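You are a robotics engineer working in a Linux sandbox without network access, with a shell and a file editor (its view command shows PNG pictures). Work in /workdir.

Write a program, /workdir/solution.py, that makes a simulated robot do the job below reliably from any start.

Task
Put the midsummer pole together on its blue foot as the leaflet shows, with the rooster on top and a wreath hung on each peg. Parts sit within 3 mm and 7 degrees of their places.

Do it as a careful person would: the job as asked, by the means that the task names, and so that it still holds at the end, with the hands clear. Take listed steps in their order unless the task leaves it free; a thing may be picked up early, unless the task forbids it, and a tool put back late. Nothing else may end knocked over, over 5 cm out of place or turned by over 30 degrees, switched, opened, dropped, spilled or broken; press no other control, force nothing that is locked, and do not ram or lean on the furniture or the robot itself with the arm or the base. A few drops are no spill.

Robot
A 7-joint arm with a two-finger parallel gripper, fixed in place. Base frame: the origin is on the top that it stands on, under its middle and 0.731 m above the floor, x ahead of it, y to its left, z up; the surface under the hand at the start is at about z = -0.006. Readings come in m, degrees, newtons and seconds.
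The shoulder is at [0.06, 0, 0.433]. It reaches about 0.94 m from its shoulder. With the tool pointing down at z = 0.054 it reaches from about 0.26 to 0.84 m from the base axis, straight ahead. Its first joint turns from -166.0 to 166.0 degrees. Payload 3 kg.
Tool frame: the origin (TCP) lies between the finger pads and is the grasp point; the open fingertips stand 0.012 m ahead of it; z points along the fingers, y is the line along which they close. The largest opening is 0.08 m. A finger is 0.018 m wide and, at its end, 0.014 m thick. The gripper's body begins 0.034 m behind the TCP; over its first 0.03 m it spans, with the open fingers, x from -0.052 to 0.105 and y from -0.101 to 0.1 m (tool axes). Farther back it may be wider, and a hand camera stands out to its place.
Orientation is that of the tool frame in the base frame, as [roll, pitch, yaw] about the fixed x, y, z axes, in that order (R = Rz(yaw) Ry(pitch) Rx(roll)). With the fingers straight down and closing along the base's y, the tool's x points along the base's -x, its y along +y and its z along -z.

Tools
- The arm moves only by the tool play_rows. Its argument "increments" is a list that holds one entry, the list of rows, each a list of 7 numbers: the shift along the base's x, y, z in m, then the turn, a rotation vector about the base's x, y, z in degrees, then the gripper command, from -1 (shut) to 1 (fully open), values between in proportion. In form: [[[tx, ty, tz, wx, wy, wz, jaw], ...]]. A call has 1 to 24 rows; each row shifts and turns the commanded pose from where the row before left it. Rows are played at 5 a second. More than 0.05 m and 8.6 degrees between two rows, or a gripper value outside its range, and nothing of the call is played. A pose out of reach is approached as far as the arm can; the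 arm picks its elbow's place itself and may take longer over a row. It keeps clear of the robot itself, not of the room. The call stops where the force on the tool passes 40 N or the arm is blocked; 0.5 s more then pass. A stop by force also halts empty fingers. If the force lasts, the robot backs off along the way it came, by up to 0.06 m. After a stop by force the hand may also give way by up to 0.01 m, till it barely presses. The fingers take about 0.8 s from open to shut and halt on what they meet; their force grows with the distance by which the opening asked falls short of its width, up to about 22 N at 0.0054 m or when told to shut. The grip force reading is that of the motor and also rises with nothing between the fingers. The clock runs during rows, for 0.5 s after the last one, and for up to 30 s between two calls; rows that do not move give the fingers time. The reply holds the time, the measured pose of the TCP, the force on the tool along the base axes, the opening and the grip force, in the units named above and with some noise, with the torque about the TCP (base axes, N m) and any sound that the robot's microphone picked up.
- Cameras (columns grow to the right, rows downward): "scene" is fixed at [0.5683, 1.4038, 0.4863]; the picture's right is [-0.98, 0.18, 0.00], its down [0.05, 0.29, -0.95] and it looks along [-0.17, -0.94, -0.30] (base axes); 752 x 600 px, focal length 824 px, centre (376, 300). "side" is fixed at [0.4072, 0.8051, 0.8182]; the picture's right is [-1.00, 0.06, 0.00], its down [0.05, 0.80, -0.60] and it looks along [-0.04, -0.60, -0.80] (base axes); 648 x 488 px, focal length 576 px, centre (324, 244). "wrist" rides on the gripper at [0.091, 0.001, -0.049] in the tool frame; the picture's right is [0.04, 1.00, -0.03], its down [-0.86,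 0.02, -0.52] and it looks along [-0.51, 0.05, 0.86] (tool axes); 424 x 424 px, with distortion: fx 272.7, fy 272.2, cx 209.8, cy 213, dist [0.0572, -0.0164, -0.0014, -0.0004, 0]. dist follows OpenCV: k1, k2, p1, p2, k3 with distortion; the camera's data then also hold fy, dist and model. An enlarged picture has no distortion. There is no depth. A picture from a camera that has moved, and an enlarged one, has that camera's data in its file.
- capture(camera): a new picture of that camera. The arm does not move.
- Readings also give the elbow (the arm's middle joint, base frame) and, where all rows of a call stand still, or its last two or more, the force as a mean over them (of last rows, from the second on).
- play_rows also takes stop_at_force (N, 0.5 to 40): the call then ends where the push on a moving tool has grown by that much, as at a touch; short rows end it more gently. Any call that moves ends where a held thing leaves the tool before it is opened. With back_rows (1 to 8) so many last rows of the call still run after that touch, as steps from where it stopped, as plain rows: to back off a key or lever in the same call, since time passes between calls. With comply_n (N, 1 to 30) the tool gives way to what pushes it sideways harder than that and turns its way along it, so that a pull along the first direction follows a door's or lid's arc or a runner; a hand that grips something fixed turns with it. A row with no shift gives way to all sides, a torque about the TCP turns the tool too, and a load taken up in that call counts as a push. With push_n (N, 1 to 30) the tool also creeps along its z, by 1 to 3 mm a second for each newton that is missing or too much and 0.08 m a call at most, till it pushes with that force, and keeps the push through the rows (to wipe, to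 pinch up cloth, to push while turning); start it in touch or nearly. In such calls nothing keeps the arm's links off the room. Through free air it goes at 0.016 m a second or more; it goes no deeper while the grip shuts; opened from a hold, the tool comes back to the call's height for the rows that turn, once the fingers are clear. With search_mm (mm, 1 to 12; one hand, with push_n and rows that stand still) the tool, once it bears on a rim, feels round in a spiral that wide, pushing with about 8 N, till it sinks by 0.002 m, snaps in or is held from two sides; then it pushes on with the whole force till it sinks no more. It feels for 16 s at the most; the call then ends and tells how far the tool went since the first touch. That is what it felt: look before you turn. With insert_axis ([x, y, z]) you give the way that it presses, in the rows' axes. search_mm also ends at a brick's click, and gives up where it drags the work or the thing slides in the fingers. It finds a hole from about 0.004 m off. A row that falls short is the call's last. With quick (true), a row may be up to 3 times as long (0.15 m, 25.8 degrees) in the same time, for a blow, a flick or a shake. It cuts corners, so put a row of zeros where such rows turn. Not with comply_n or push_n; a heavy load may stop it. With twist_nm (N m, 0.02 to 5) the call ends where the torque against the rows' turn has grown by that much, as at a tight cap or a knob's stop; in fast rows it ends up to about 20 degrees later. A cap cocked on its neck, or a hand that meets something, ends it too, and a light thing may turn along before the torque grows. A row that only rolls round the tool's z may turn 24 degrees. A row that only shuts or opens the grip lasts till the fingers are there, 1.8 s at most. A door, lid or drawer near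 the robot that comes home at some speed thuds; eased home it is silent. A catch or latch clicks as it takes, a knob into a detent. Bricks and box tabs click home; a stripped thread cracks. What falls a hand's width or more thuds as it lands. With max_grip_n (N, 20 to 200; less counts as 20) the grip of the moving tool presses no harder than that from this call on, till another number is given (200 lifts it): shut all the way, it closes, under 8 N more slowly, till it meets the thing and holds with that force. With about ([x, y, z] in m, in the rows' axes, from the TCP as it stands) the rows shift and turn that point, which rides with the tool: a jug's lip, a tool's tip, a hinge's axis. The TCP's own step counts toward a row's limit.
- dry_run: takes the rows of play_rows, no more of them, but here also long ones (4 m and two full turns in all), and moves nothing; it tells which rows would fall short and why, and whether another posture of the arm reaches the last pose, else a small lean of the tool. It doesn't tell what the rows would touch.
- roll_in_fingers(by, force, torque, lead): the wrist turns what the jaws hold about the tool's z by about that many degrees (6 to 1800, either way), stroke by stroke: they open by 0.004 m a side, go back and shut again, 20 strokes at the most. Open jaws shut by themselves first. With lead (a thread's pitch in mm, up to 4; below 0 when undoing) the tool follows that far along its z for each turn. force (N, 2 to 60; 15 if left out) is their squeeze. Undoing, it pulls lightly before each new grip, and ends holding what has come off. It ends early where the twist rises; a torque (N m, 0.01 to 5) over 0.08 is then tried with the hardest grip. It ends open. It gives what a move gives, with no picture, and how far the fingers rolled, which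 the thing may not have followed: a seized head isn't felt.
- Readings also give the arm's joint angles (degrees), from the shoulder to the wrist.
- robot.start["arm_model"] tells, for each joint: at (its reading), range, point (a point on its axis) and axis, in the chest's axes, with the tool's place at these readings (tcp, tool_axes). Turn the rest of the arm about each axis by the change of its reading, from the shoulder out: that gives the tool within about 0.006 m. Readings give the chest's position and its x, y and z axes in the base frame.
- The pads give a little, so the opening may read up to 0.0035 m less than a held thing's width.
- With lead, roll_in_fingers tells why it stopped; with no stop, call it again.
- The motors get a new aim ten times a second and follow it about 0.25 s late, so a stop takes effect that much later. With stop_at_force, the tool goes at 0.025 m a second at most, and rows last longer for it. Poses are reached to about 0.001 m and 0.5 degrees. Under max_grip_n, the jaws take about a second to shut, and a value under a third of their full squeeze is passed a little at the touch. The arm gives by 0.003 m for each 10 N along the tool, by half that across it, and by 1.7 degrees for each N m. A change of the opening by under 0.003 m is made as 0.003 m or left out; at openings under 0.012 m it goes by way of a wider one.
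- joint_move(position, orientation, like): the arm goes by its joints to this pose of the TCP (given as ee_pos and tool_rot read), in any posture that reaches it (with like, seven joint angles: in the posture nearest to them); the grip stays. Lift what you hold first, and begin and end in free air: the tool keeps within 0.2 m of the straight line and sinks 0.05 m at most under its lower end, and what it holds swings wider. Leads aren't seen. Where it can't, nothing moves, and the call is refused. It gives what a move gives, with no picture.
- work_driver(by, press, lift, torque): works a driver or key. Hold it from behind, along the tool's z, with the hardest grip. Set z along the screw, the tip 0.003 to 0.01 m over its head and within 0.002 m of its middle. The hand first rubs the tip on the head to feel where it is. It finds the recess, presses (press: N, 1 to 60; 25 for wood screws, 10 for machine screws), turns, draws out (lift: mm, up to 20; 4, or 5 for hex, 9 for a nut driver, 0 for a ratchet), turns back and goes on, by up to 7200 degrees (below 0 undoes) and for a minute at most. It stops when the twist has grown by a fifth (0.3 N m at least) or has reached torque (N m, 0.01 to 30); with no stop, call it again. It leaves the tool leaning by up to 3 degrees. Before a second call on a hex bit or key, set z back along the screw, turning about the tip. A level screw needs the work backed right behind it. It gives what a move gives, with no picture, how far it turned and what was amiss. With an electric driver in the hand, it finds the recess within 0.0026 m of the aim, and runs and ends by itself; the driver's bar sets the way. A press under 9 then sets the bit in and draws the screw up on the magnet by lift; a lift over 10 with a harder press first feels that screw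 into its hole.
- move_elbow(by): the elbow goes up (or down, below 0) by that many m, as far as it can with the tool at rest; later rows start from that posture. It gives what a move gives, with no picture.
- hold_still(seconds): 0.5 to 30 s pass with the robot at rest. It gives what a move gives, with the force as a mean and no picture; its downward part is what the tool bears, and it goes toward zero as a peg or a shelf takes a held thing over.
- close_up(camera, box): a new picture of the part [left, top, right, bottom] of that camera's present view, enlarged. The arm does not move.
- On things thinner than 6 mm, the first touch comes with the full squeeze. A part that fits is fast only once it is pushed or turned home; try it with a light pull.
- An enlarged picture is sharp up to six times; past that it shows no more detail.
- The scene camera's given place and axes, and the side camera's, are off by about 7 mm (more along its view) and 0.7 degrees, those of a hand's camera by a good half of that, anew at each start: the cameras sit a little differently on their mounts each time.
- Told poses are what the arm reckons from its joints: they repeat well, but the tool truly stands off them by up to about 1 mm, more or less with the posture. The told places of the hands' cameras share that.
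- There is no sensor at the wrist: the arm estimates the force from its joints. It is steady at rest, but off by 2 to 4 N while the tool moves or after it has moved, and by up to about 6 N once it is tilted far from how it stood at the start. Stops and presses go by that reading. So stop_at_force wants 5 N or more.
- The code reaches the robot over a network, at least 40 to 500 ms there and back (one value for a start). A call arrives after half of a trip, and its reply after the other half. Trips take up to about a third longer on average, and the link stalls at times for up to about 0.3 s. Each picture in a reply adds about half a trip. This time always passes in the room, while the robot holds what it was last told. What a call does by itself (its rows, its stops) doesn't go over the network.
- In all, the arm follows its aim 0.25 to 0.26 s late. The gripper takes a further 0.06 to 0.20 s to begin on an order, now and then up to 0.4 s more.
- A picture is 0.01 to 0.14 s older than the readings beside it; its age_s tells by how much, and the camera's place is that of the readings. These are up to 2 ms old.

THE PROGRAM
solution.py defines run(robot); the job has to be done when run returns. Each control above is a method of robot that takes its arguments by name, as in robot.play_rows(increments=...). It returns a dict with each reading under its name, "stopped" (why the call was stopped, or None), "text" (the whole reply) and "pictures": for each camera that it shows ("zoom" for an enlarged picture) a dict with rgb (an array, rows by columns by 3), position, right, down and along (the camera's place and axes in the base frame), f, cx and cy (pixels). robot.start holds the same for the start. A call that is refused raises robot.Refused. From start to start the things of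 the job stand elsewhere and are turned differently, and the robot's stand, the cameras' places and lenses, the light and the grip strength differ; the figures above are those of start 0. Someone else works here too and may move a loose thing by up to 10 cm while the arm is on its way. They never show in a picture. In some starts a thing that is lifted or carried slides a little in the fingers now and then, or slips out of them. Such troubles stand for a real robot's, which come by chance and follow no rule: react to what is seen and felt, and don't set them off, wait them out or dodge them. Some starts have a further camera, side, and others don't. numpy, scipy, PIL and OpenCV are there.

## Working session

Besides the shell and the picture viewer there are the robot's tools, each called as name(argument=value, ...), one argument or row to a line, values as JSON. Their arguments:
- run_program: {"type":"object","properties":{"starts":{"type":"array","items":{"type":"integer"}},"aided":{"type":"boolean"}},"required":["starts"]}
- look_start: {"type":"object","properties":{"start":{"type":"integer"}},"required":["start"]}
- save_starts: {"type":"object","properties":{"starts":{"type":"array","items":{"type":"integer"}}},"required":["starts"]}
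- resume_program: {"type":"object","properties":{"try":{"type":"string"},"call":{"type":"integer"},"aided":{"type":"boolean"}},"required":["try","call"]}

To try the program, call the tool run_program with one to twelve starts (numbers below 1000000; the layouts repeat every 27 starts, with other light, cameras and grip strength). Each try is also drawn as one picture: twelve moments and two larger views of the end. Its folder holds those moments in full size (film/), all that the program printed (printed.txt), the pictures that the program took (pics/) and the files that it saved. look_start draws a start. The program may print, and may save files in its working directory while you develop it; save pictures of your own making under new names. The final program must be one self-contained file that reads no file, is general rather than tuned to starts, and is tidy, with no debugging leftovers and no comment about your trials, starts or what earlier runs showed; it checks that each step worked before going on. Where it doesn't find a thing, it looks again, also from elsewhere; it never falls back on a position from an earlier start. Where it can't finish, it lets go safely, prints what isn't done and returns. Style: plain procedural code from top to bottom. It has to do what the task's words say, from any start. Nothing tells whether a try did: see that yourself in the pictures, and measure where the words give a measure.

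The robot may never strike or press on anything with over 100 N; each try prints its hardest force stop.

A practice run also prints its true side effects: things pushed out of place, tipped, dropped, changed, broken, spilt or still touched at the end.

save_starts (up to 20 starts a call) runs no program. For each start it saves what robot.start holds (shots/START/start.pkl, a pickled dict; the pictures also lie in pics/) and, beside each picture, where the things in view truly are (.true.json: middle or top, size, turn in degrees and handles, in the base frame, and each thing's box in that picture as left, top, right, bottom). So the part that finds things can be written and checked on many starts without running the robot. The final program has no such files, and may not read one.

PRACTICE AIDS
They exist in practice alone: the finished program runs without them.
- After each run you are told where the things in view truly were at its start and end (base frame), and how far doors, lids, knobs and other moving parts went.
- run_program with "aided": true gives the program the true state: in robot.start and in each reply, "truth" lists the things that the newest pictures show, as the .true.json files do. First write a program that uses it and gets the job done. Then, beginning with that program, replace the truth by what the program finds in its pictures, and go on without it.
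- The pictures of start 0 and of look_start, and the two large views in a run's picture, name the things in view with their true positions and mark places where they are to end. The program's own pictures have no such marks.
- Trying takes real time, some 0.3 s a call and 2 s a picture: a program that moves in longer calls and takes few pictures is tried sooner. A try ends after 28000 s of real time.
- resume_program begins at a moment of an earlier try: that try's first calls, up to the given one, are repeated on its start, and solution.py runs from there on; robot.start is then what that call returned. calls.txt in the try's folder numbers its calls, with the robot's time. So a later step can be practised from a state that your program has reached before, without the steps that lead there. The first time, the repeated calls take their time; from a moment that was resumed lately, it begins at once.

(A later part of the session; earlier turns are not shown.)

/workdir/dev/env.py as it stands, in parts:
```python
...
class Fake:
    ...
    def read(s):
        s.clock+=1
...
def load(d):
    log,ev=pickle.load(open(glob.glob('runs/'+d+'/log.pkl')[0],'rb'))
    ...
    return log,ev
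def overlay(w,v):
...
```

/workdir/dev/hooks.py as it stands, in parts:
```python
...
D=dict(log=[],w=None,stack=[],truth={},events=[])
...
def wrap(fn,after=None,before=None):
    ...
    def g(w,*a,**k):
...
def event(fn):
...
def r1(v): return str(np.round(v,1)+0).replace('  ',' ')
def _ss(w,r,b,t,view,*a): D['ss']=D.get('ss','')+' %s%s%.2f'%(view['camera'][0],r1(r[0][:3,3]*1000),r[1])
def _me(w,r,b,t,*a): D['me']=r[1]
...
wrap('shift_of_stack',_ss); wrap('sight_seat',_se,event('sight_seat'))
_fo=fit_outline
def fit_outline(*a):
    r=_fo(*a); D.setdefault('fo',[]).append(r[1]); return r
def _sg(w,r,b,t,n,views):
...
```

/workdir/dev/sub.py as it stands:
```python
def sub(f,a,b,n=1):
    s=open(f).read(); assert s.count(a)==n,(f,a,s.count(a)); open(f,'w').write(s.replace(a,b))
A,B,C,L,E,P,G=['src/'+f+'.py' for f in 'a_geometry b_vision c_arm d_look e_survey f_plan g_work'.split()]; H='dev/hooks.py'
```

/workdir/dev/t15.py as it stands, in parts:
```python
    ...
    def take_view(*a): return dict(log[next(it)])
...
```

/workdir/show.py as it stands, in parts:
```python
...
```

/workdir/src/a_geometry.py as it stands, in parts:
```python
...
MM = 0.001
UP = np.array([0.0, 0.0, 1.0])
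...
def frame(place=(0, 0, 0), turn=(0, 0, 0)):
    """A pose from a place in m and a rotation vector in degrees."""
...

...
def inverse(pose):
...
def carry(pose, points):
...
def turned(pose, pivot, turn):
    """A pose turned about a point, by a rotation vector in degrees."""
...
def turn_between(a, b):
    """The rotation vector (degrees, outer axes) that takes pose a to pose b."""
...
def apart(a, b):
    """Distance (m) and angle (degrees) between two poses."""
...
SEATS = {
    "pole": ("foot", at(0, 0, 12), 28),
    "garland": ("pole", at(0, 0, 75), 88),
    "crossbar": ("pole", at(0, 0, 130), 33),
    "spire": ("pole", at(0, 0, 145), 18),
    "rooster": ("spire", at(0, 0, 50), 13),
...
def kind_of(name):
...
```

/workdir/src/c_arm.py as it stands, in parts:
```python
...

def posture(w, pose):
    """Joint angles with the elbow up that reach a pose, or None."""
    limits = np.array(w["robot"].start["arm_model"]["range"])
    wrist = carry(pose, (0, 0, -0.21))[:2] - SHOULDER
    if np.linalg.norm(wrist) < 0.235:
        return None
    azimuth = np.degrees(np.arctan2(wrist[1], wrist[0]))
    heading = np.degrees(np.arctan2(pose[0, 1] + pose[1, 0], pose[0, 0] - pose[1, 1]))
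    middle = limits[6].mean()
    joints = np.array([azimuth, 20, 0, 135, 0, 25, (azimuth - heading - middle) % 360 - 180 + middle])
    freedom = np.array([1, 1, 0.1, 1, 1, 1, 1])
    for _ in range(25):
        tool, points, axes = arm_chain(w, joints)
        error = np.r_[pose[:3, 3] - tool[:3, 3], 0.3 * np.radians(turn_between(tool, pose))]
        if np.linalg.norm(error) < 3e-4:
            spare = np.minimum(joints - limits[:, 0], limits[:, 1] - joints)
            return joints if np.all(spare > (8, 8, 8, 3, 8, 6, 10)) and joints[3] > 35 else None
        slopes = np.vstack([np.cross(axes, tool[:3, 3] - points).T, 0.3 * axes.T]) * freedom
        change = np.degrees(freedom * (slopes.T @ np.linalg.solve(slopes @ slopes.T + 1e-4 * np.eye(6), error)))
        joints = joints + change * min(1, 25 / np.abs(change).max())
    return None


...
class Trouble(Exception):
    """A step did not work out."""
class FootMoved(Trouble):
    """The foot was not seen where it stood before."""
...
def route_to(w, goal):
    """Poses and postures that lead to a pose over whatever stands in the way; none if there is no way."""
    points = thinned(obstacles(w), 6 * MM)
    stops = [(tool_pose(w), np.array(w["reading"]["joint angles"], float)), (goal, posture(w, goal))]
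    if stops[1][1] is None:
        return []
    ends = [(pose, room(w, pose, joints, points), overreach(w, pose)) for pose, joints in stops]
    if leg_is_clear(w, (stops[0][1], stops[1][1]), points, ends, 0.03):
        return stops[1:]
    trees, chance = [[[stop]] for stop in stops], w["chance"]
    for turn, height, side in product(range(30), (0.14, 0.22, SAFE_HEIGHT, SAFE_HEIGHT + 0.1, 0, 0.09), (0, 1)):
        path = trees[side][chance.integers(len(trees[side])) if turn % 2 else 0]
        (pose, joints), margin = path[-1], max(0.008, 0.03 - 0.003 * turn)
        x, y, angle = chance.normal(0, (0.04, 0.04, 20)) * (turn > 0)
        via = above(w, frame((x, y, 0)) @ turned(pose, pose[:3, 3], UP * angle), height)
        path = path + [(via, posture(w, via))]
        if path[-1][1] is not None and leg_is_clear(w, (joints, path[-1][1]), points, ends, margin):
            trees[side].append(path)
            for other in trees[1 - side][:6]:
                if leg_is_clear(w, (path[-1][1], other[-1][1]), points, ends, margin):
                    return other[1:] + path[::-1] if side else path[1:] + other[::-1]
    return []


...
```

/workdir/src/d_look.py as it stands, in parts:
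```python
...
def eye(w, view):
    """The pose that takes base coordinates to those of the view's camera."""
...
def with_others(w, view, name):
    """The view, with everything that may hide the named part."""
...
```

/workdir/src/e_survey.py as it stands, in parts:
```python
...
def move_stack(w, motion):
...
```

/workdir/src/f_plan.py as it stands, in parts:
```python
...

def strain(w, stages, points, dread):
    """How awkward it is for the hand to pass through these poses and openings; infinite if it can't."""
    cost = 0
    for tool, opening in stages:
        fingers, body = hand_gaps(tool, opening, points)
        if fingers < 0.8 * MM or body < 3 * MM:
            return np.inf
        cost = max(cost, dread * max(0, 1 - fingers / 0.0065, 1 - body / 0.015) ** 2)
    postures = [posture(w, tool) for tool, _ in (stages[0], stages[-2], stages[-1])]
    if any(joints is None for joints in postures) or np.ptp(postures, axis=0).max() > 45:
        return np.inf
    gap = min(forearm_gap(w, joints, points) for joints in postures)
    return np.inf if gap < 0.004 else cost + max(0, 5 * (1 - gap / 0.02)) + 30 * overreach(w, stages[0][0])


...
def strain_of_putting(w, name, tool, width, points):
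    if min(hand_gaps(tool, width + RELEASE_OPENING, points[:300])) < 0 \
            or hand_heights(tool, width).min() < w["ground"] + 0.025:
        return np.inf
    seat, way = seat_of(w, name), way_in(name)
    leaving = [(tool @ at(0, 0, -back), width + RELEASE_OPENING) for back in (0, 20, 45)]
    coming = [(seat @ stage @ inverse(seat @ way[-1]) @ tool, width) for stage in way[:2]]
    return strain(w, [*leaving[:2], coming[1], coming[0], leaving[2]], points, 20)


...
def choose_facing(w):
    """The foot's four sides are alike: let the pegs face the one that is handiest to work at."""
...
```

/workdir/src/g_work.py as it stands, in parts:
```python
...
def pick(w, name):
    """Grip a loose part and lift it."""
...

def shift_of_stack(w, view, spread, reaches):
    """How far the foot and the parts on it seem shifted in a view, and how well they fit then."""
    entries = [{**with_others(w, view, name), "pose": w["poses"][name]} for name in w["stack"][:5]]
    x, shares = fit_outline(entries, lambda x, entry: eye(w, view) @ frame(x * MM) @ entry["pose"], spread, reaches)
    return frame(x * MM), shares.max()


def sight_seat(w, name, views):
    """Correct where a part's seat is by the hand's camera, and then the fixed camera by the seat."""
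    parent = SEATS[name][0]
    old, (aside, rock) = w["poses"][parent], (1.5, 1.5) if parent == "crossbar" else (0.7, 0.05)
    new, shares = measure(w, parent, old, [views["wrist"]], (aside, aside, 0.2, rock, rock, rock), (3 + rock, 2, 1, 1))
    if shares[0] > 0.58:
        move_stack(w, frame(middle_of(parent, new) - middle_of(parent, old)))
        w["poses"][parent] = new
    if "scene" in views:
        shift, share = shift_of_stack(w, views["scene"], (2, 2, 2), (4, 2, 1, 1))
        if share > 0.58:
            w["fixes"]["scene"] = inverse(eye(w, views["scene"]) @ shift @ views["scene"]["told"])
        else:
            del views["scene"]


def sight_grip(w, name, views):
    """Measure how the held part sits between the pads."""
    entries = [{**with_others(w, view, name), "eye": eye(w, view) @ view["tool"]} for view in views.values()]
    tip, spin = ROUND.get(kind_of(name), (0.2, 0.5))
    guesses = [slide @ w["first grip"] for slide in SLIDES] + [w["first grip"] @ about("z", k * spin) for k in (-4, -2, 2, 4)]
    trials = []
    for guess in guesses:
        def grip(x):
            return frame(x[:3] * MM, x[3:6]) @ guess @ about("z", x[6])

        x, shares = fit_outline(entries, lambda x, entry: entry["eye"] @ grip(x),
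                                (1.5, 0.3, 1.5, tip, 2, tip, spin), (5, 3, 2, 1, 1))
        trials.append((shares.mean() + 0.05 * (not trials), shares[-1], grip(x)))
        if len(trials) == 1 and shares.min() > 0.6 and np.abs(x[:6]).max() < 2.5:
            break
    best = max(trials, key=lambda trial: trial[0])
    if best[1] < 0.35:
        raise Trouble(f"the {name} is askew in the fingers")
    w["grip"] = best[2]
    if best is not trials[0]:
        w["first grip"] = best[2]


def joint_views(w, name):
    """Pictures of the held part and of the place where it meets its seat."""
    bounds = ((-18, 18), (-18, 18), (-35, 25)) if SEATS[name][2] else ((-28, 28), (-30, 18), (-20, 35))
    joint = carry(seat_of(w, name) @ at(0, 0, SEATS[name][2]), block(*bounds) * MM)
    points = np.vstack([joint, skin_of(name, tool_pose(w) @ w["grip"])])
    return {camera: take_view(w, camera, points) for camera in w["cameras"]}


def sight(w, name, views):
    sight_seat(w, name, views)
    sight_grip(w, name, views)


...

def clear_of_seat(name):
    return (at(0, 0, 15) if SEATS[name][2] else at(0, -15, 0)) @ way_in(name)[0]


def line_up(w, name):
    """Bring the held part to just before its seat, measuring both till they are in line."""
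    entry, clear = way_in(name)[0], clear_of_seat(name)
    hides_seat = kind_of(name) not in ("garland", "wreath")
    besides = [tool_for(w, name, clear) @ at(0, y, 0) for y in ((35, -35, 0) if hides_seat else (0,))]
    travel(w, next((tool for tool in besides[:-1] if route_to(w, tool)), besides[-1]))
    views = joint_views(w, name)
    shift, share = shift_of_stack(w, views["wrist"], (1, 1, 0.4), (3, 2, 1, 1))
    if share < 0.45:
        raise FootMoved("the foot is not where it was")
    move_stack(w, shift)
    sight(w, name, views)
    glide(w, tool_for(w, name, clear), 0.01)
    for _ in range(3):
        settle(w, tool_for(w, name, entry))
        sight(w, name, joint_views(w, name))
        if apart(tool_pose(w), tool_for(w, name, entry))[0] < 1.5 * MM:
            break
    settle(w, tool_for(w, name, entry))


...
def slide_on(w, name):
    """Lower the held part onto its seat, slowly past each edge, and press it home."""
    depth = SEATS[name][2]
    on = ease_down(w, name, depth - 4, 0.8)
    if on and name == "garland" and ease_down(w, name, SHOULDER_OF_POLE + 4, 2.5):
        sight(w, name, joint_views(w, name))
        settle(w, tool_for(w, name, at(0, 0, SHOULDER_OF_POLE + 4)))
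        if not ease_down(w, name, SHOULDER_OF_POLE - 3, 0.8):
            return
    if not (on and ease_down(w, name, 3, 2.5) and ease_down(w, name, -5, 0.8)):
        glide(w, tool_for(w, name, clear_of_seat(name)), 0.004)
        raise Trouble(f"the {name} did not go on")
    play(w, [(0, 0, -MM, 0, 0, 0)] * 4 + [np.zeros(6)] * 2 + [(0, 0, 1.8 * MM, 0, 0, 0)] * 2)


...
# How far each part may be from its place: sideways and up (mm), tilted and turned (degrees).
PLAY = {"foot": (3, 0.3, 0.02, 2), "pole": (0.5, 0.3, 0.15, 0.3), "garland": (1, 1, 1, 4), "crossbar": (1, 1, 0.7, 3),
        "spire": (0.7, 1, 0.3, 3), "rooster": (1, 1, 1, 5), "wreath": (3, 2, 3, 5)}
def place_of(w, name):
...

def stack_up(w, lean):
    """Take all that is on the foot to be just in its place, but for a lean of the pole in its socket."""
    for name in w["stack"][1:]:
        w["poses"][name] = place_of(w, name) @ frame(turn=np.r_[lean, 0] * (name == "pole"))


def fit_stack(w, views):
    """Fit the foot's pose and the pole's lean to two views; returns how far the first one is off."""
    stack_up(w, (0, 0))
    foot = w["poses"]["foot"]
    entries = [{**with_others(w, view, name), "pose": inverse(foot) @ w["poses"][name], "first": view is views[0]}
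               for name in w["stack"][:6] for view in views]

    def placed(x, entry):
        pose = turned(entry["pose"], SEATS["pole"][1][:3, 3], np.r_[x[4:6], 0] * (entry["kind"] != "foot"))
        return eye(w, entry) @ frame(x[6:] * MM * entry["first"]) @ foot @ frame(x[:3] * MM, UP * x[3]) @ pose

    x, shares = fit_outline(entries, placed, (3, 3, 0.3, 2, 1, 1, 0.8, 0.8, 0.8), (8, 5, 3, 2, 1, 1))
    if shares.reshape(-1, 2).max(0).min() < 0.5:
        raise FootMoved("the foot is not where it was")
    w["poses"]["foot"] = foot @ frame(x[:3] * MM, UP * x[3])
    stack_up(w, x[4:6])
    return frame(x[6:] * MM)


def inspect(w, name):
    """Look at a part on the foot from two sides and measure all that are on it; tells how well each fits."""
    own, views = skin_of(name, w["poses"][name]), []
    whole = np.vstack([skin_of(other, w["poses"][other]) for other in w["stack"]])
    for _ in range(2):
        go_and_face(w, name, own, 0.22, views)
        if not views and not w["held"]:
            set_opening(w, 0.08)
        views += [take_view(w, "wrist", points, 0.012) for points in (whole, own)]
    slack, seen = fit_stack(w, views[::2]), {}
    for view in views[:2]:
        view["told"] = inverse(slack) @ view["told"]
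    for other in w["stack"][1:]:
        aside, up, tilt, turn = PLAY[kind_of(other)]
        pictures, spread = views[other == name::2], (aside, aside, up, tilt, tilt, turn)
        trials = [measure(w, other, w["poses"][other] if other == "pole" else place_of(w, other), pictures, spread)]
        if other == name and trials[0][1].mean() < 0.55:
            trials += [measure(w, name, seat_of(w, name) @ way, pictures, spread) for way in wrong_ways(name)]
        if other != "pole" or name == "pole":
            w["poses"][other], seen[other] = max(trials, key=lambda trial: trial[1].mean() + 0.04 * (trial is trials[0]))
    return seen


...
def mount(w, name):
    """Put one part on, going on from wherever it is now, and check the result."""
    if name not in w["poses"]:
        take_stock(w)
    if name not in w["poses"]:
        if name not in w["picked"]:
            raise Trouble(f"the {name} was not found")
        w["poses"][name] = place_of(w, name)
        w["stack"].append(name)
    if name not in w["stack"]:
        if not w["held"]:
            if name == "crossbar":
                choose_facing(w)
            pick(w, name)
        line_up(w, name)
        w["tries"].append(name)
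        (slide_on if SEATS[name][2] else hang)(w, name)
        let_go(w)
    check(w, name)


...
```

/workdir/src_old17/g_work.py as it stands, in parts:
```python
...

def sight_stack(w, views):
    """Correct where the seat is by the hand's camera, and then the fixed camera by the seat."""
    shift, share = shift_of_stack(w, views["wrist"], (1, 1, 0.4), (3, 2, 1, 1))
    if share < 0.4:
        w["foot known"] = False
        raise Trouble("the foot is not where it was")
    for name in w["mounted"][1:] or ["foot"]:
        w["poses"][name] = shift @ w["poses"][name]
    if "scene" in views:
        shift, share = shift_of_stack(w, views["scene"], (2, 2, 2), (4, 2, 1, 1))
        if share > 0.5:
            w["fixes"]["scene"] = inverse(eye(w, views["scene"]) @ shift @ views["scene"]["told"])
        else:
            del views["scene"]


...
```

```bash
cd /workdir && sed -n '/locate second/,/inspect second/p' runs/019_start13/out.txt | cut -c1-220; grep -E "31 \[" runs/019_start*/out.txt | cut -c10-110 | sed 's/out.txt//' | awk -F'/' '{c[$1]++; if (c[$1]<=7) print}'; cat > dev/t13.py <<'EOF'
exec(open('dev/env.py').read())
log,ev=load('019_start13'); ims=[]
for e in (63,69):
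    fn,w,a,tr=ev[e]; w2=dict(ev[e+1][1]); w2['held']=w['held']
    ims.append(np.hstack([cv2.resize(overlay(w2,log[a[1]['scene']]),(627,500)),cv2.resize(overlay(w2,log[a[1]['wrist']]),(500,500))]))
cv2.imwrite('v/a.jpg',np.vstack(ims)[...,::-1])
EOF
python3 - < dev/t13.py
```

```text
[645] locate second wreath [-0.  -0.5  0.9] [-0.4 -1.4 -0.6] [0.73 0.75] cpu 1
[645]   plan 11.4 h272 t-31 h65 t-29 [-1.35  5.05  9.95] cpu 7
[677]   picked, width 52.8 [-0.6  0.6  1.1] [-1.6 -3.   0.5]
[691]   e63 grip [ 2.6 -0.1 -1.3] [ 1.7 2.2 -2.7] 31 [0.66 0.74]  w[-1.4 -1.1 0.5]0.62 s[-2.5 1.1 0.6]0.73 p[ 2.  1.2 -0.2][-0.6 1.4 0.4]0.72 at [ 0.3 -41.2  7.6]
[700]   e65 grip [ 1.3 0. -0.3] [-0.2 -5.  1.4] 31 [0.68 0.7 ]  s[-0.9 -0.9 0.3]0.82 p[ 0.8 0.6 -0.1][ 0.2 -0.1 0.4]0.73 at [ -0.6 -23.9  6. ]
[707]   e67 grip [0. 0.1 0. ] [-1.9 0.3 0.8] 31 [0.71 0.7 ]  s[ 0.2 -0.7 -0.6]0.77 p[-0.4 1.7 0.3][ 0.1 0.4 -1.7]0.70 at [ -0.7 -20.4  6.7]
[714]   e69 grip [ 0.1 0. -0.1] [-0.6 -6.6 1.5] 31 [0.69 0.71]  s[-1.9 -0.7 0.3]0.82 p[ 1.9 -0.7 0. ][-0.4 0.1 2.2]0.73 at [ 0.2 -24.3  8.1]
[742]   e70 inspect second wreath err [ 0.4 -0.3  1.2] [-0.  -0.  -1.3] ga[0.67 0.76]0.4/1 cr[0.74 0.6 ]0.9/1 sp[0.71 0.75]0.6/1 ro[0.45 0.67]1.1/2 fi[0.78 0.57]1.1/1 se[0.77 0.73]4.1/2
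start10/:[673]   e65 grip [-6.3 4.4 8.8] [ 4.3  1.8 -10.9] 31 [0.65 0.65]  w[ 1.7 -1.1 -0.5]0.
start12/:[451]   e45 grip [ 0.  0.5 -0.3] [-0.1 0.9 0.2] 31 [0.61 0.66]  w[-0.6 0.3 0.1]0.79 s
start12/:[459]   e47 grip [ 0.4 -0.2 0.1] [0.1 0.6 0.2] 31 [0.55 0.72]  s[-0.2 0.1 -0.1]0.77 p
start12/:[529]   e53 grip [-0.7 0.6 -0.8] [-1.1 -0.5 -0.7] 31 [0.   0.73]  w[ 1.4 -2.2 0. ]0.7
start12/:[536]   e55 grip [ 0.1 -0.3 0. ] [0.7 0.1 0.4] 31 [0.   0.75]  s[-0.2 0. -0.4]0.73 p[
start12/:[542]   e57 grip [-0.1 0.1 0. ] [ 0. -0.1 -0.3] 31 [0.   0.74]  s[-0.2 0.2 -0.1]0.74 
start12/:[548]   e59 grip [0. 0. 0.] [ 0.  0.1 -0.1] 31 [0.   0.75]  s[-0.1 0.2 0.1]0.72 p[ 0.
start13/:[209]   e15 grip [ 0.8 -0.1 -0.7] [-0.5 -0.9 0.1] 31 [0.63 0.68]  w[-0.2 -0.8 0.3]0.8
start13/:[360]   e31 grip [-0.4 0.  2.9] [-0.1 4.4 0.1] 31 [0.75 0.75]  s[ 0.1 -0.9 0.2]0.88 p
start13/:[367]   e33 grip [0. 0. 0.] [ 0.  0. -0.1] 31 [0.78 0.74]  s[ 0.1 -0.9 0.3]0.89 p[0. 
start13/:[592]   e55 grip [ 0.3 -0.6 -0.5] [-0.6 -0.3 1.7] 31 [0.   0.72]  w[-0.4 0.3 0.5]0.73
start13/:[599]   e57 grip [0.3 0.4 1.4] [ 0.2 0.5 -0.9] 31 [0.   0.74]  s[ 0.1 0.5 -0.3]0.85 p
start13/:[691]   e63 grip [ 2.6 -0.1 -1.3] [ 1.7 2.2 -2.7] 31 [0.66 0.74]  w[-1.4 -1.1 0.5]0.6
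start13/:[700]   e65 grip [ 1.3 0. -0.3] [-0.2 -5.  1.4] 31 [0.68 0.7 ]  s[-0.9 -0.9 0.3]0.82 
start14/:[134]   e7 grip [-2.2 0.2 10.1] [ 0.  0. -0.2] 31 [0.71 0.77]  w[0. 0.1 0.2]0.85 s[ 0
start14/:[524]   e41 grip [-1.7 0.5 -2.1] [-0.5 -4.9 -0.2] 31 [0.4  0.71]  w[-0.5 0.7 0.3]0.80
start14/:[533]   e43 grip [ 1.3 -0.5 0.9] [0.4 2.7 0.3] 31 [0.48 0.76]  s[-0.3 0.3 -0.1]0.72 p
start14/:[618]   e49 grip [ 1.6 0.1 -0.8] [ 0.2 0.7 -0.2] 31 [0.   0.82]  w[-0.3 -0.4 0. ]0.74
start14/:[626]   e51 grip [ 0.4 0. -0.1] [-0.1 0.1 -0.1] 31 [0.   0.82]  s[-1.8 1.3 3.2]0.70 p
start14/:[719]   e59 grip [ 1.  0. -0.7] [ 0.4 -0.1 0.3] 31 [0.76 0.73]  s[-0.5 -3.  0.4]0.75 
start8/:[592]   e46 grip [5.4 0.2 4.5] [0. 6.8 0.4] 31 [0.51 0.61]  w[-0.4 0.4 -0.7]0.76 s[ 0.
start8/:[601]   e48 grip [-0.4 0.  0.4] [0. 0.8 0.1] 31 [0.44 0.57]  s[ 0.3 -0.2 -0.2]0.75 p[-
start8/:[699]   e54 grip [-2.8 9.1 5.6] [-13.9 11.8 -7.4] 31 [0.74 0.71]  w[ 0.8 -0.4 1.3]0.78
start8/:[709]   e56 grip [-0.4 -0.1 0.5] [ 0.8 0.8 -1.9] 31 [0.73 0.62]  s[1.2 0.4 0. ]0.80 p[
```

View /workdir/v/a.jpg

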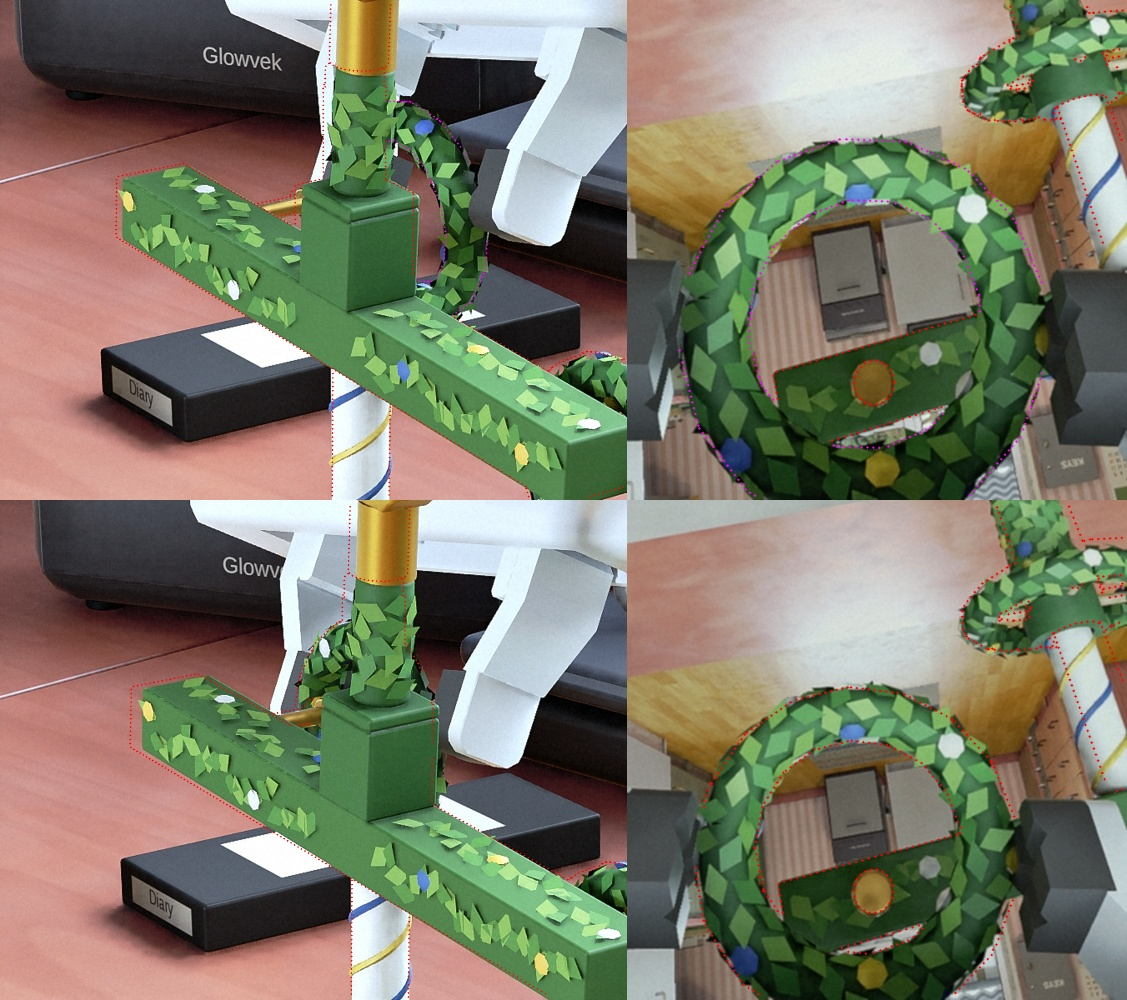

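```bash
cd /workdir && python3 - <<'EOF'
exec(open('dev/sub.py').read())
s=open(G).read()
a=s.index('def shift_of_stack('); b=s.index('def sight_grip(')
s=s[:a]+'''def fit_stack(w, views, start, spread, reaches):
    """Fit the foot and what is on it to the views, from the given poses on.

    spread: the foot's shift (3) and turn, the pole's lean (2), the crossbar's tilt and turn, and the
    shift (3) and turn (3) by which the first of two views may be off. That view is corrected.
    Returns how well each view fits.
    """
    w["poses"].update(start)
    foot, axle = start["foot"], UP * 0.15
    entries = [{**with_others(w, view, name), "name": name, "off": view is not views[-1]}
               for name in start for view in views]

    def fitted(x, name):
        pose = turned(inverse(foot) @ start[name], axle, np.r_[0, x[6:8]] * (kind_of(name) in ("crossbar", "wreath")))
        pose = turned(pose, SEATS["pole"][1][:3, 3], np.r_[x[4:6], 0] * (name != "foot"))
        return foot @ frame(x[:3] * MM, UP * x[3]) @ pose

    def slack(x):
        return turned(frame(x[8:11] * MM), carry(foot, axle), x[11:])

    x, shares = fit_outline(entries, lambda x, entry: eye(w, entry) @ slack(x * entry["off"]) @ fitted(x, entry["name"]),
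                            spread, reaches)
    shares = shares.reshape(-1, len(views)).max(0)
    if shares.max() < 0.55:
        raise FootMoved("the foot is not where it was")
    w["poses"].update({name: fitted(x, name) for name in start})
    views[0]["told"] = inverse(slack(x)) @ views[0]["told"]
    return shares


def sight_stack(w, name, views):
    """Correct where the seat is, as seen from the hand; drop the fixed camera's view if it is hidden there."""
    start = {other: w["inspected"][other] for other in w["stack"]}
    sway, reaches = (1, (8, 5, 3, 2, 1, 1)) if kind_of(name) == "wreath" else (0.25, (5, 3, 2, 1, 1))
    spread = [1, 1, 0.5, 0.3] + [sway] * 4 + [2.5] * 3 + [0.3] * 3
    if fit_stack(w, views, start, spread, reaches)[0] < 0.55 and len(views) == 2:
        del views[0]
        fit_stack(w, views, start, spread, reaches)


'''+s[b:]
a=s.index('def fit_stack(w, views):'); b=s.index('def inspect(')
s=s[:a]+s[b:]
open(G,'w').write(s)
sub(G,'''for view in views.values()]''','''for view in views]''')
sub(G,'''        trials.append((shares.mean() + 0.05 * (not trials), shares[-1], grip(x)))
        if len(trials) == 1 and shares.min() > 0.6 and np.abs(x[:6]).max() < 2.5:''','''        trials.append((shares[-1] + 0.5 * shares[:-1].sum() + 0.08 * (not trials), shares[-1], grip(x)))
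        if len(trials) == 1 and shares[-1] > 0.65 and np.abs(x[:6]).max() < 2.5:''')
sub(G,'''    return {camera: take_view(w, camera, points) for camera in w["cameras"]}


def sight(w, name, views):
    sight_seat(w, name, views)
    sight_grip(w, name, views)
''','''    return [take_view(w, camera, points) for camera in w["cameras"]]


def sight(w, name):
    """Measure the seat and the held part; once more if that has slid and so hides other things."""
    views = joint_views(w, name)
    for _ in range(2):
        before = w["grip"]
        sight_stack(w, name, views)
        sight_grip(w, name, views)
        if np.all(apart(before, w["grip"]) < np.array([3 * MM, 4])):
            break
''')
sub(G,'''    views = joint_views(w, name)
    shift, share = shift_of_stack(w, views["wrist"], (1, 1, 0.4), (3, 2, 1, 1))
    if share < 0.45:
        raise FootMoved("the foot is not where it was")
    move_stack(w, shift)
    sight(w, name, views)
''','''    sight(w, name)
''')
sub(G,'sight(w, name, joint_views(w, name))','sight(w, name)',3)
sub(G,'''    slack, seen = fit_stack(w, views[::2]), {}
    for view in views[:2]:
        view["told"] = inverse(slack) @ view["told"]
''','''    stack_up(w, (0, 0))
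    before, seen = views[0]["told"], {}
    if fit_stack(w, views[::2], {other: w["poses"][other] for other in w["stack"]},
                 [3, 3, 0.3, 2] + [1] * 4 + [0.8] * 3 + [0.05] * 3, (8, 5, 3, 2, 1, 1)).min() < 0.45:
        raise FootMoved("the foot was moved between two looks")
    views[1]["told"] = views[0]["told"] @ inverse(before) @ views[1]["told"]
''')
sub(G,'''w["poses"][other] if other == "pole" else place_of(w, other), pictures, spread)]''','''w["poses"][other], pictures, spread)]''')
sub(G,'''trials[0]))
    return seen''','''trials[0]))
    w["inspected"] = dict(w["poses"])
    return seen''')
sub(G,'''def stack_up(w, lean):
    """Take all that is on the foot to be just in its place, but for a lean of the pole in its socket."""
    for name in w["stack"][1:]:
        w["poses"][name] = place_of(w, name) @ frame(turn=np.r_[lean, 0] * (name == "pole"))''','''def stack_up(w):
    """Take all that is on the foot to be just in its place."""
    for name in w["stack"][1:]:
        w["poses"][name] = place_of(w, name)''')
sub(G,'stack_up(w, (0, 0))','stack_up(w)',2)
sub(G,'''PLAY = {"foot": (3, 0.3, 0.02, 2), "pole"''','''PLAY = {"pole"''')
sub(G,'''        raise Trouble(f"the {name} did not go on")''','''        raise FootMoved(f"the {name} did not go on")''')
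sub(G,'''                choose_facing(w)
            pick(w, name)
''','''                choose_facing(w)
            w["inspected"] = dict(w["poses"])
            pick(w, name)
''')
sub(C,'''def posture(w, pose):
    """Joint angles with the elbow up that reach a pose, or None."""''','''def posture(w, pose, caution=1.0):
    """Joint angles with the elbow up that reach a pose, or None; caution scales what is kept in reserve."""''')
sub(C,'''< 0.235:''','''< 0.205 + 0.03 * caution:''')
sub(C,'''np.all(spare > (8, 8, 8, 3, 8, 6, 10)) and joints[3] > 35 else''','''np.all(spare > caution * np.array([8, 8, 8, 3, 8, 6, 10])) and joints[3] > 15 + 20 * caution else''')
sub(C,'''(goal, posture(w, goal))]''','''(goal, posture(w, goal, 0.2))]''')
sub(P,'''    return strain(w, [*leaving[:2], coming[1], coming[0], leaving[2]], points, 20)''','''    return strain(w, [*leaving[:2], *coming, leaving[2]], points, 20)''')
sub(P,'''for stage in way[:2]]''','''for stage in (way[1], way[0], clear_of_seat(name))]''')
s=open(G).read(); a=s.index('def clear_of_seat('); b=s.index('def line_up(')
open(G,'w').write(s[:a]+s[b:]); sub(P,'def strain(',s[a:b]+'def strain(')
s=open(H).read(); a=s.index('def _ss('); b=s.index('_fo=fit_outline')
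s=s[:a]+'''def _fs(w,r,b,t,*a): D['ss']=' st%s%s'%(r1(D['x'][:11]),r)
wrap('fit_stack',_fs); wrap('sight_stack',None,event('sight_stack'))
'''+s[b:]
open(H,'w').write(s)
sub(H,"append(r[1]); return r","append(r[1]); D['x']=r[0]; return r")
EOF
cat > dev/t16.py <<'EOF'
# replay sightings
exec(open('dev/env.py').read())
_fo=fit_outline; FO=[]
def fit_outline(*a):
    r=_fo(*a); FO.append(r); return r
def r1(v): return str(np.round(v,1)+0).replace('  ',' ')
for d,names in DD:
    log,ev=load(d); cur=None
    for i,(fn,w,a,tr) in enumerate(ev):
        if fn=='refit': base=w; cur=None
        if fn not in('sight_seat','sight_stack') or a[0] not in names: continue
        if cur is None: cur=w; cur['inspected']=dict(base['poses'])
        views=[dict(log[j]) for j in (a[1].values() if isinstance(a[1],dict) else a[1])]
        def joint_views(*a): return views
        g0=cur['grip']; FO.clear(); t=time.time()
        try: sight(cur,a[0])
        except Trouble as e: print(e)
        g1=cur['grip']; st=[r for r in FO if len(r[0])==14][-1]; gs=[r for r in FO if len(r[0])==7]
        print(d[9:],i,a[0][:3],r1(st[0]),st[1].reshape(-1,len(views)).max(0),'grip',r1((g1-g0)[:3,3]*1000),r1(turn_between(g0,g1)),len(gs),gs[0][1],max((g[1] for g in gs),key=np.mean),'%.0fs'%(time.time()-t))
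EOF
(echo "DD=[('019_start13',['second wreath','first wreath']),('019_start14',['pole','garland','second wreath']),('018_start11',['garland'])]"; cat dev/t16.py) | python3 -
```

```text
13 54 fir [-1.7 0.7 0.2 0.1 0.5 0.5 -0.3 0.1 -0.9 -0.3 0.2 0.1 0. -0.3] [0.79 0.83] grip [ 0.5 -0.2 0.9] [-0.4 0.  0.6] 1 [0.  0.7] [0.  0.7] 1s
13 56 fir [-2.1 1.2 0.3 0.1 0.6 0.7 -0.4 0. -0.7 1. -0.5 0.1 0.1 -0.3] [0.84 0.78] grip [ 0.1 -0.1 0. ] [0. 0.2 0.3] 1 [0.  0.7] [0.  0.7] 1s
13 62 sec [ 1.9 1.6 0.4 -0.3 0.3 -0.9 0.7 0.3 -0.8 4.4 -0.6 -0.1 0.3 -0.2] [0.82 0.68] grip [ 1.1 -0.2 -0.4] [ 2.1 0.4 -0.6] 1 [0.69 0.74] [0.69 0.74] 1s
13 64 sec [ 1.4 1.8 0.6 -0.3 0.1 -0.5 0.3 0.3 -0.2 7.5 -1.9 -0.2 0.7 -0.1] [0.87 0.7 ] grip [-0.9 0.1 0.3] [-3.3 1.3 1.3] 1 [0.73 0.67] [0.73 0.67] 1s
13 66 sec [ 1.2 1.1 0.7 -0.3 0. -0.2 0. -0.1 -0.2 4. -1. -0.5 0.8 0.2] [0.86 0.67] grip [ 0.6 0.1 -0.5] [-1.  0.1 1.5] 1 [0.72 0.7 ] [0.72 0.7 ] 1s
13 68 sec [ 1.3 1.7 0.6 -0.3 0.1 -0.5 0.4 0.2 -0.5 7.3 -1.8 -0.2 0.7 0. ] [0.86 0.64] grip [-0.4 -0.1 0.4] [ 1.9 -0.7 -2.1] 1 [0.71 0.71] [0.71 0.71] 1s
14 6 pol [ 0.1 0.1 0.3 0.  0.  0.  0.  0.  0.6 -2.3 1.3 0.1 0. -0.1] [0.85 0.86] grip [-2.1 0.1 10. ] [ 0.1 0.1 -0.2] 32 [0.57 0.5 ] [0.71 0.77] 3s
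14 8 pol [ 0.2 -0.3 0.3 0.  0.  0.  0.  0.  0.8 -3.8 1.6 0.3 0.1 -0.1] [0.8  0.82] grip [-0.1 0.  0. ] [0. 0. 0.] 1 [0.71 0.76] [0.71 0.76] 0s
14 14 gar [-0.2 -1.3 0.7 -0.1 -0.3 -0.1 0.  0.  0.5 -1.3 1.7 -0.1 -0.1 0. ] [0.88 0.85] grip [ 0.8 0.1 -0.3] [-0.1 -0.1 -0.1] 1 [0.74 0.76] [0.74 0.76] 0s
14 16 gar [ 0.1 -1.3 0.6 0. -0.3 -0.1 0.  0.  0. -0.4 1.2 0. -0.1 0. ] [0.88 0.84] grip [ 0.3 0. -0.1] [ 0.2 0.1 -0.1] 1 [0.69 0.77] [0.69 0.77] 0s
14 18 gar [ 0.1 -1.1 0.4 0. -0.3 0.1 0.  0. -0.4 -0.4 1.6 0. -0.1 0. ] [0.82 0.84] grip [-0.7 0.  0.5] [0.1 0.3 0.4] 1 [0.64 0.78] [0.64 0.78] 0s
14 56 sec [ 1. -1.3 1.3 0. -0.1 0.1 0.  0.  1.7 -6. -3.3 0.4 0. -0.2] [0.77 0.78] grip [1. 0.3 2.8] [-0.4 0.4 -1.7] 31 [0.78 0.77] [0.79 0.77] 4s
14 58 sec [ 1.3 -1.  0.9 -0.1 0.2 -0.3 0.4 0.  1. -5.4 -2.8 0.3 -0.2 -0.3] [0.73 0.75] grip [ 0.3 0.1 -0.2] [-0.2 -0.3 0. ] 31 [0.75 0.77] [0.75 0.77] 4s
14 60 sec [ 1.5 -1.  0.9 0.  0.1 -0.4 0.5 0.  1.3 -5.2 -2.7 0.3 -0.1 -0.3] [0.74 0.76] grip [-0.5 -0.1 0.3] [0.5 0.1 0. ] 31 [0.77 0.77] [0.77 0.77] 4s
11 14 gar [ 0.7 -0.9 0.1 0.  0.2 0.1 0.  0.  1.6 -1.3 3.4 -0.1 -0.1 0. ] [0.85 0.8 ] grip [-0.5 -0.9 0.2] [ 0.1 -0.3 0.8] 1 [0.68 0.74] [0.68 0.74] 0s
11 16 gar [ 0.6 -0.8 -0.2 0.1 0.2 0.2 0.  0.  0.3 -0.8 2.7 0.  0.  0. ] [0.83 0.86] grip [-0.2 0.  0.2] [-0.1 0.3 -0.2] 1 [0.71 0.76] [0.71 0.76] 0s
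11 18 gar [ 0.8 -0.5 0.2 0.1 0.2 0.  0.  0.  2.1 -1.6 0. -0.1 0.  0.1] [0.73 0.84] grip [ 1.6 -0.1 -1.1] [ 0.5 -1.9 0.9] 31 [0.69 0.62] [0.7  0.63] 5s
11 20 gar [ 1. -0.8 0.  0.  0.1 0.3 0.  0.  1.5 -1.4 0.  0.  0.  0. ] [0.66 0.86] grip [0. 0.1 0. ] [-0.2 0.7 -0.1] 31 [0.7  0.63] [0.7  0.64] 5s
```

```bash
cd /workdir && python3 - <<'EOF'
exec(open('dev/sub.py').read())
s=open(G).read()
a=s.index('def fit_stack('); b=s.index('def sight_grip(')
s=s[:a]+'''def fit_stack(w, views, start, spread, reaches):
    """Fit the foot and what is on it to one view or two, from the given poses on.

    spread: the foot's shift (3) and turn, the pole's lean (2), the crossbar's tilt and turn, and the
    shift (3) and roll of the first of two cameras. Returns that camera's correction, and how well each view fits.
    """
    w["poses"].update(start)
    foot = start["foot"]
    entries = [{**with_others(w, view, name), "name": name, "eye": eye(w, view), "off": view is not views[-1]}
               for name in start for view in views]

    def fitted(x, name):
        pose = turned(inverse(foot) @ start[name], UP * 0.15, np.r_[0, x[6:8]] * (kind_of(name) in ("crossbar", "wreath")))
        pose = turned(pose, SEATS["pole"][1][:3, 3], np.r_[x[4:6], 0] * (name != "foot"))
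        return foot @ frame(x[:3] * MM, UP * x[3]) @ pose

    def slack(x):
        return frame(x[8:11] * MM, UP * x[11])

    x, shares = fit_outline(entries, lambda x, entry: slack(x * entry["off"]) @ entry["eye"] @ fitted(x, entry["name"]),
                            spread, reaches)
    if shares.max() < 0.55:
        raise FootMoved("the foot is not where it was")
    w["poses"].update({name: fitted(x, name) for name in start})
    return inverse(slack(x)), shares.reshape(-1, len(views)).max(0)


def sight_stack(w, name, views):
    """Correct the seat by the hand's camera and the fixed camera by the seat, or drop its view if that is blocked."""
    start = {other: w["inspected"][other] for other in w["stack"]}
    sway, reaches = (1, (8, 5, 3, 2, 1, 1)) if kind_of(name) == "wreath" else (0.25, (5, 3, 2, 1, 1))
    spread = [1, 1, 0.5, 0.3] + [sway] * 4 + [2.5, 2.5, 0.5, 0.2]
    fix, shares = fit_stack(w, views, start, spread, reaches)
    if shares[0] >= 0.55:
        w["fixes"]["scene"] = w["fixes"]["scene"] @ fix
    else:
        del views[0]
        fit_stack(w, views, start, spread, reaches)


'''+s[b:]
open(G,'w').write(s)
sub(G,'''    before, seen = views[0]["told"], {}
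    if fit_stack(w, views[::2], {other: w["poses"][other] for other in w["stack"]},
                 [3, 3, 0.3, 2] + [1] * 4 + [0.8] * 3 + [0.05] * 3, (8, 5, 3, 2, 1, 1)).min() < 0.45:
        raise FootMoved("the foot was moved between two looks")
    views[1]["told"] = views[0]["told"] @ inverse(before) @ views[1]["told"]
''','''    start, seen = {other: w["poses"][other] for other in w["stack"]}, {}
    fix, shares = fit_stack(w, views[::2], start, (3, 3, 0.3, 2, 1, 1, 1, 1, 0.8, 0.8, 0.8, 0.1), (8, 5, 3, 2, 1, 1))
    if shares.min() < 0.45:
        raise FootMoved("the foot was moved between two looks")
    for view in views[:2]:
        view["told"] = view["told"] @ fix
''')
sub(H,"r1(D['x'][:11]),r)","r1(D['x'][:10]),r[1])")
EOF
sed -i 's/==14/==12/' dev/t16.py
(echo "DD=[('019_start13',['second wreath']),('019_start14',['garland','second wreath']),('018_start11',['garland'])]"; cat dev/t16.py) | python3 -;  (echo "DD=['018_start11','019_start8'];NN=['first wreath','second wreath','foot']"; cat dev/t15.py) | python3 -
```

```text
13 62 sec [ 2.9 0.8 0.5 -0.5 0.2 -1.2 1.1 0.2 -0.9 -0.5 0.7 0.2] [0.77 0.66] grip [ 1.4 -0.1 -0.6] [0.6 0.6 0.1] 1 [0.7  0.75] [0.7  0.75] 1s
13 64 sec [ 2.3 1.2 0.8 -0.5 0.1 -0.9 0.9 0.3 0.3 0.5 0.8 0.3] [0.82 0.68] grip [-0.6 0.  0.3] [-1.9 0.3 0.9] 1 [0.74 0.69] [0.74 0.69] 1s
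13 66 sec [ 2.4 0.5 1. -0.4 -0.1 -0.8 0.9 0.4 0.  0.5 0.5 0.2] [0.83 0.61] grip [ 0.  0. -0.1] [-0.5 0.3 0.7] 1 [0.75 0.69] [0.75 0.69] 1s
13 68 sec [ 1.8 1.1 0.9 -0.4 -0.1 -0.7 0.9 0.4 0.2 -0.3 0.6 0.1] [0.8  0.61] grip [-0.6 -0.1 0.4] [ 1.2 -0.3 -1.2] 1 [0.73 0.69] [0.73 0.69] 1s
14 14 gar [-0.2 -1.3 0.7 -0.1 -0.3 -0.1 0.  0.  0.1 -1.1 -0.1 0. ] [0.87 0.85] grip [ 0.9 0.1 -0.3] [ 0. -0.1 -0.1] 1 [0.74 0.76] [0.74 0.76] 0s
14 16 gar [ 0.1 -1.3 0.6 0. -0.3 -0.1 0.  0. -0.2 0.2 0.  0. ] [0.87 0.83] grip [ 0.3 0. -0.1] [ 0.1 0.2 -0.1] 1 [0.68 0.76] [0.68 0.76] 0s
14 18 gar [ 0.1 -1.1 0.5 0. -0.3 0.1 0.  0. -0.3 -0.5 0. -0.1] [0.82 0.84] grip [-0.7 0.  0.5] [0. 0.2 0.5] 1 [0.64 0.78] [0.64 0.78] 0s
14 56 sec [ 1.1 -1.2 1.3 0. -0.2 -0.1 0.1 -0.2 0.  5. -0.1 0.2] [0.69 0.76] grip [1.5 0.2 2.5] [ 0.1 0.4 -1.5] 1 [0.77 0.76] [0.77 0.76] 1s
14 58 sec [ 1.2 -1.1 0.9 0.  0. -0.5 0.5 -0.3 -0.2 -0.7 -0.1 -0.1] [0.77 0.76] grip [0. 0.1 0. ] [-0.8 -0.3 0.1] 1 [0.74 0.76] [0.74 0.76] 1s
14 60 sec [ 1.6 -1.1 1.  0.  0. -0.5 0.5 -0.3 0.  0.2 -0.1 -0.1] [0.79 0.76] grip [ 0. -0.1 0. ] [0.9 0. 0. ] 1 [0.75 0.77] [0.75 0.77] 1s
11 14 gar [ 0.7 -0.9 0.1 0.  0.2 0.1 0.  0. -0.6 -2.3 -0.1 0. ] [0.82 0.8 ] grip [-0.5 -0.8 0.2] [ 0. -0.4 0.4] 1 [0.68 0.74] [0.68 0.74] 0s
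11 16 gar [ 0.6 -0.8 -0.3 0.1 0.2 0.2 0.  0. -0.1 0. -0.1 0. ] [0.82 0.86] grip [-0.2 0.  0.2] [0.1 0.4 0.2] 1 [0.7  0.76] [0.7  0.76] 0s
11 18 gar [ 0.8 -0.5 0.2 0.1 0.2 0.  0.  0. -0.1 1. -0.1 0.1] [0.69 0.84] grip [ 0.2 0. -0.2] [ 0. -0.3 0.4] 1 [0.71 0.74] [0.71 0.74] 0s
11 20 gar [ 1. -0.8 0.  0.  0.1 0.3 0.  0.  0.1 0.9 -0.1 0. ] [0.7  0.86] grip [ 0.6 0. -0.5] [ 0.1 -0.3 0.2] 1 [0.72 0.71] [0.72 0.71] 0s
start11 54 first  lean [-0.41 -1.82  0.  ] ga[0.76 0.74]0.6/1 cr[0.78 0.78]0.6/1 sp[0.67 0.73]0.6/0 ro[0.59 0.62]0.7/2 fi[0.81 0.8 ]1.7/1 1s
start8 14 foot lean [-0.05 -0.14 -0.  ]  0s
start8 57 first  lean [ 0.53 -1.66  0.  ] ga[0.69 0.79]1.0/0 cr[0.65 0.82]0.9/2 sp[0.66 0.73]0.6/1 ro[0.54 0.69]1.7/1 fi[0.78 0.81]1.6/4 1s
start8 65 second lean [ 0.62  0.19 -0.  ] ga[0.78 0.71]1.0/1 cr[0.73 0.63]0.5/1 sp[0.77 0.73]0.5/3 ro[0.64 0.53]0.4/4 fi[0.8 0.7]1.0/3 se[0.76 0.77]1.8/1 1s
start8 66 second lean [ 0.29  0.39 -0.  ] ga[0.74 0.72]0.9/0 cr[0.77 0.72]0.5/1 sp[0.   0.73]0.9/2 ro[0.7 0.5]1.2/2 fi[0.  0.8]1.1/3 se[0.8  0.81]1.3/1 1s
```

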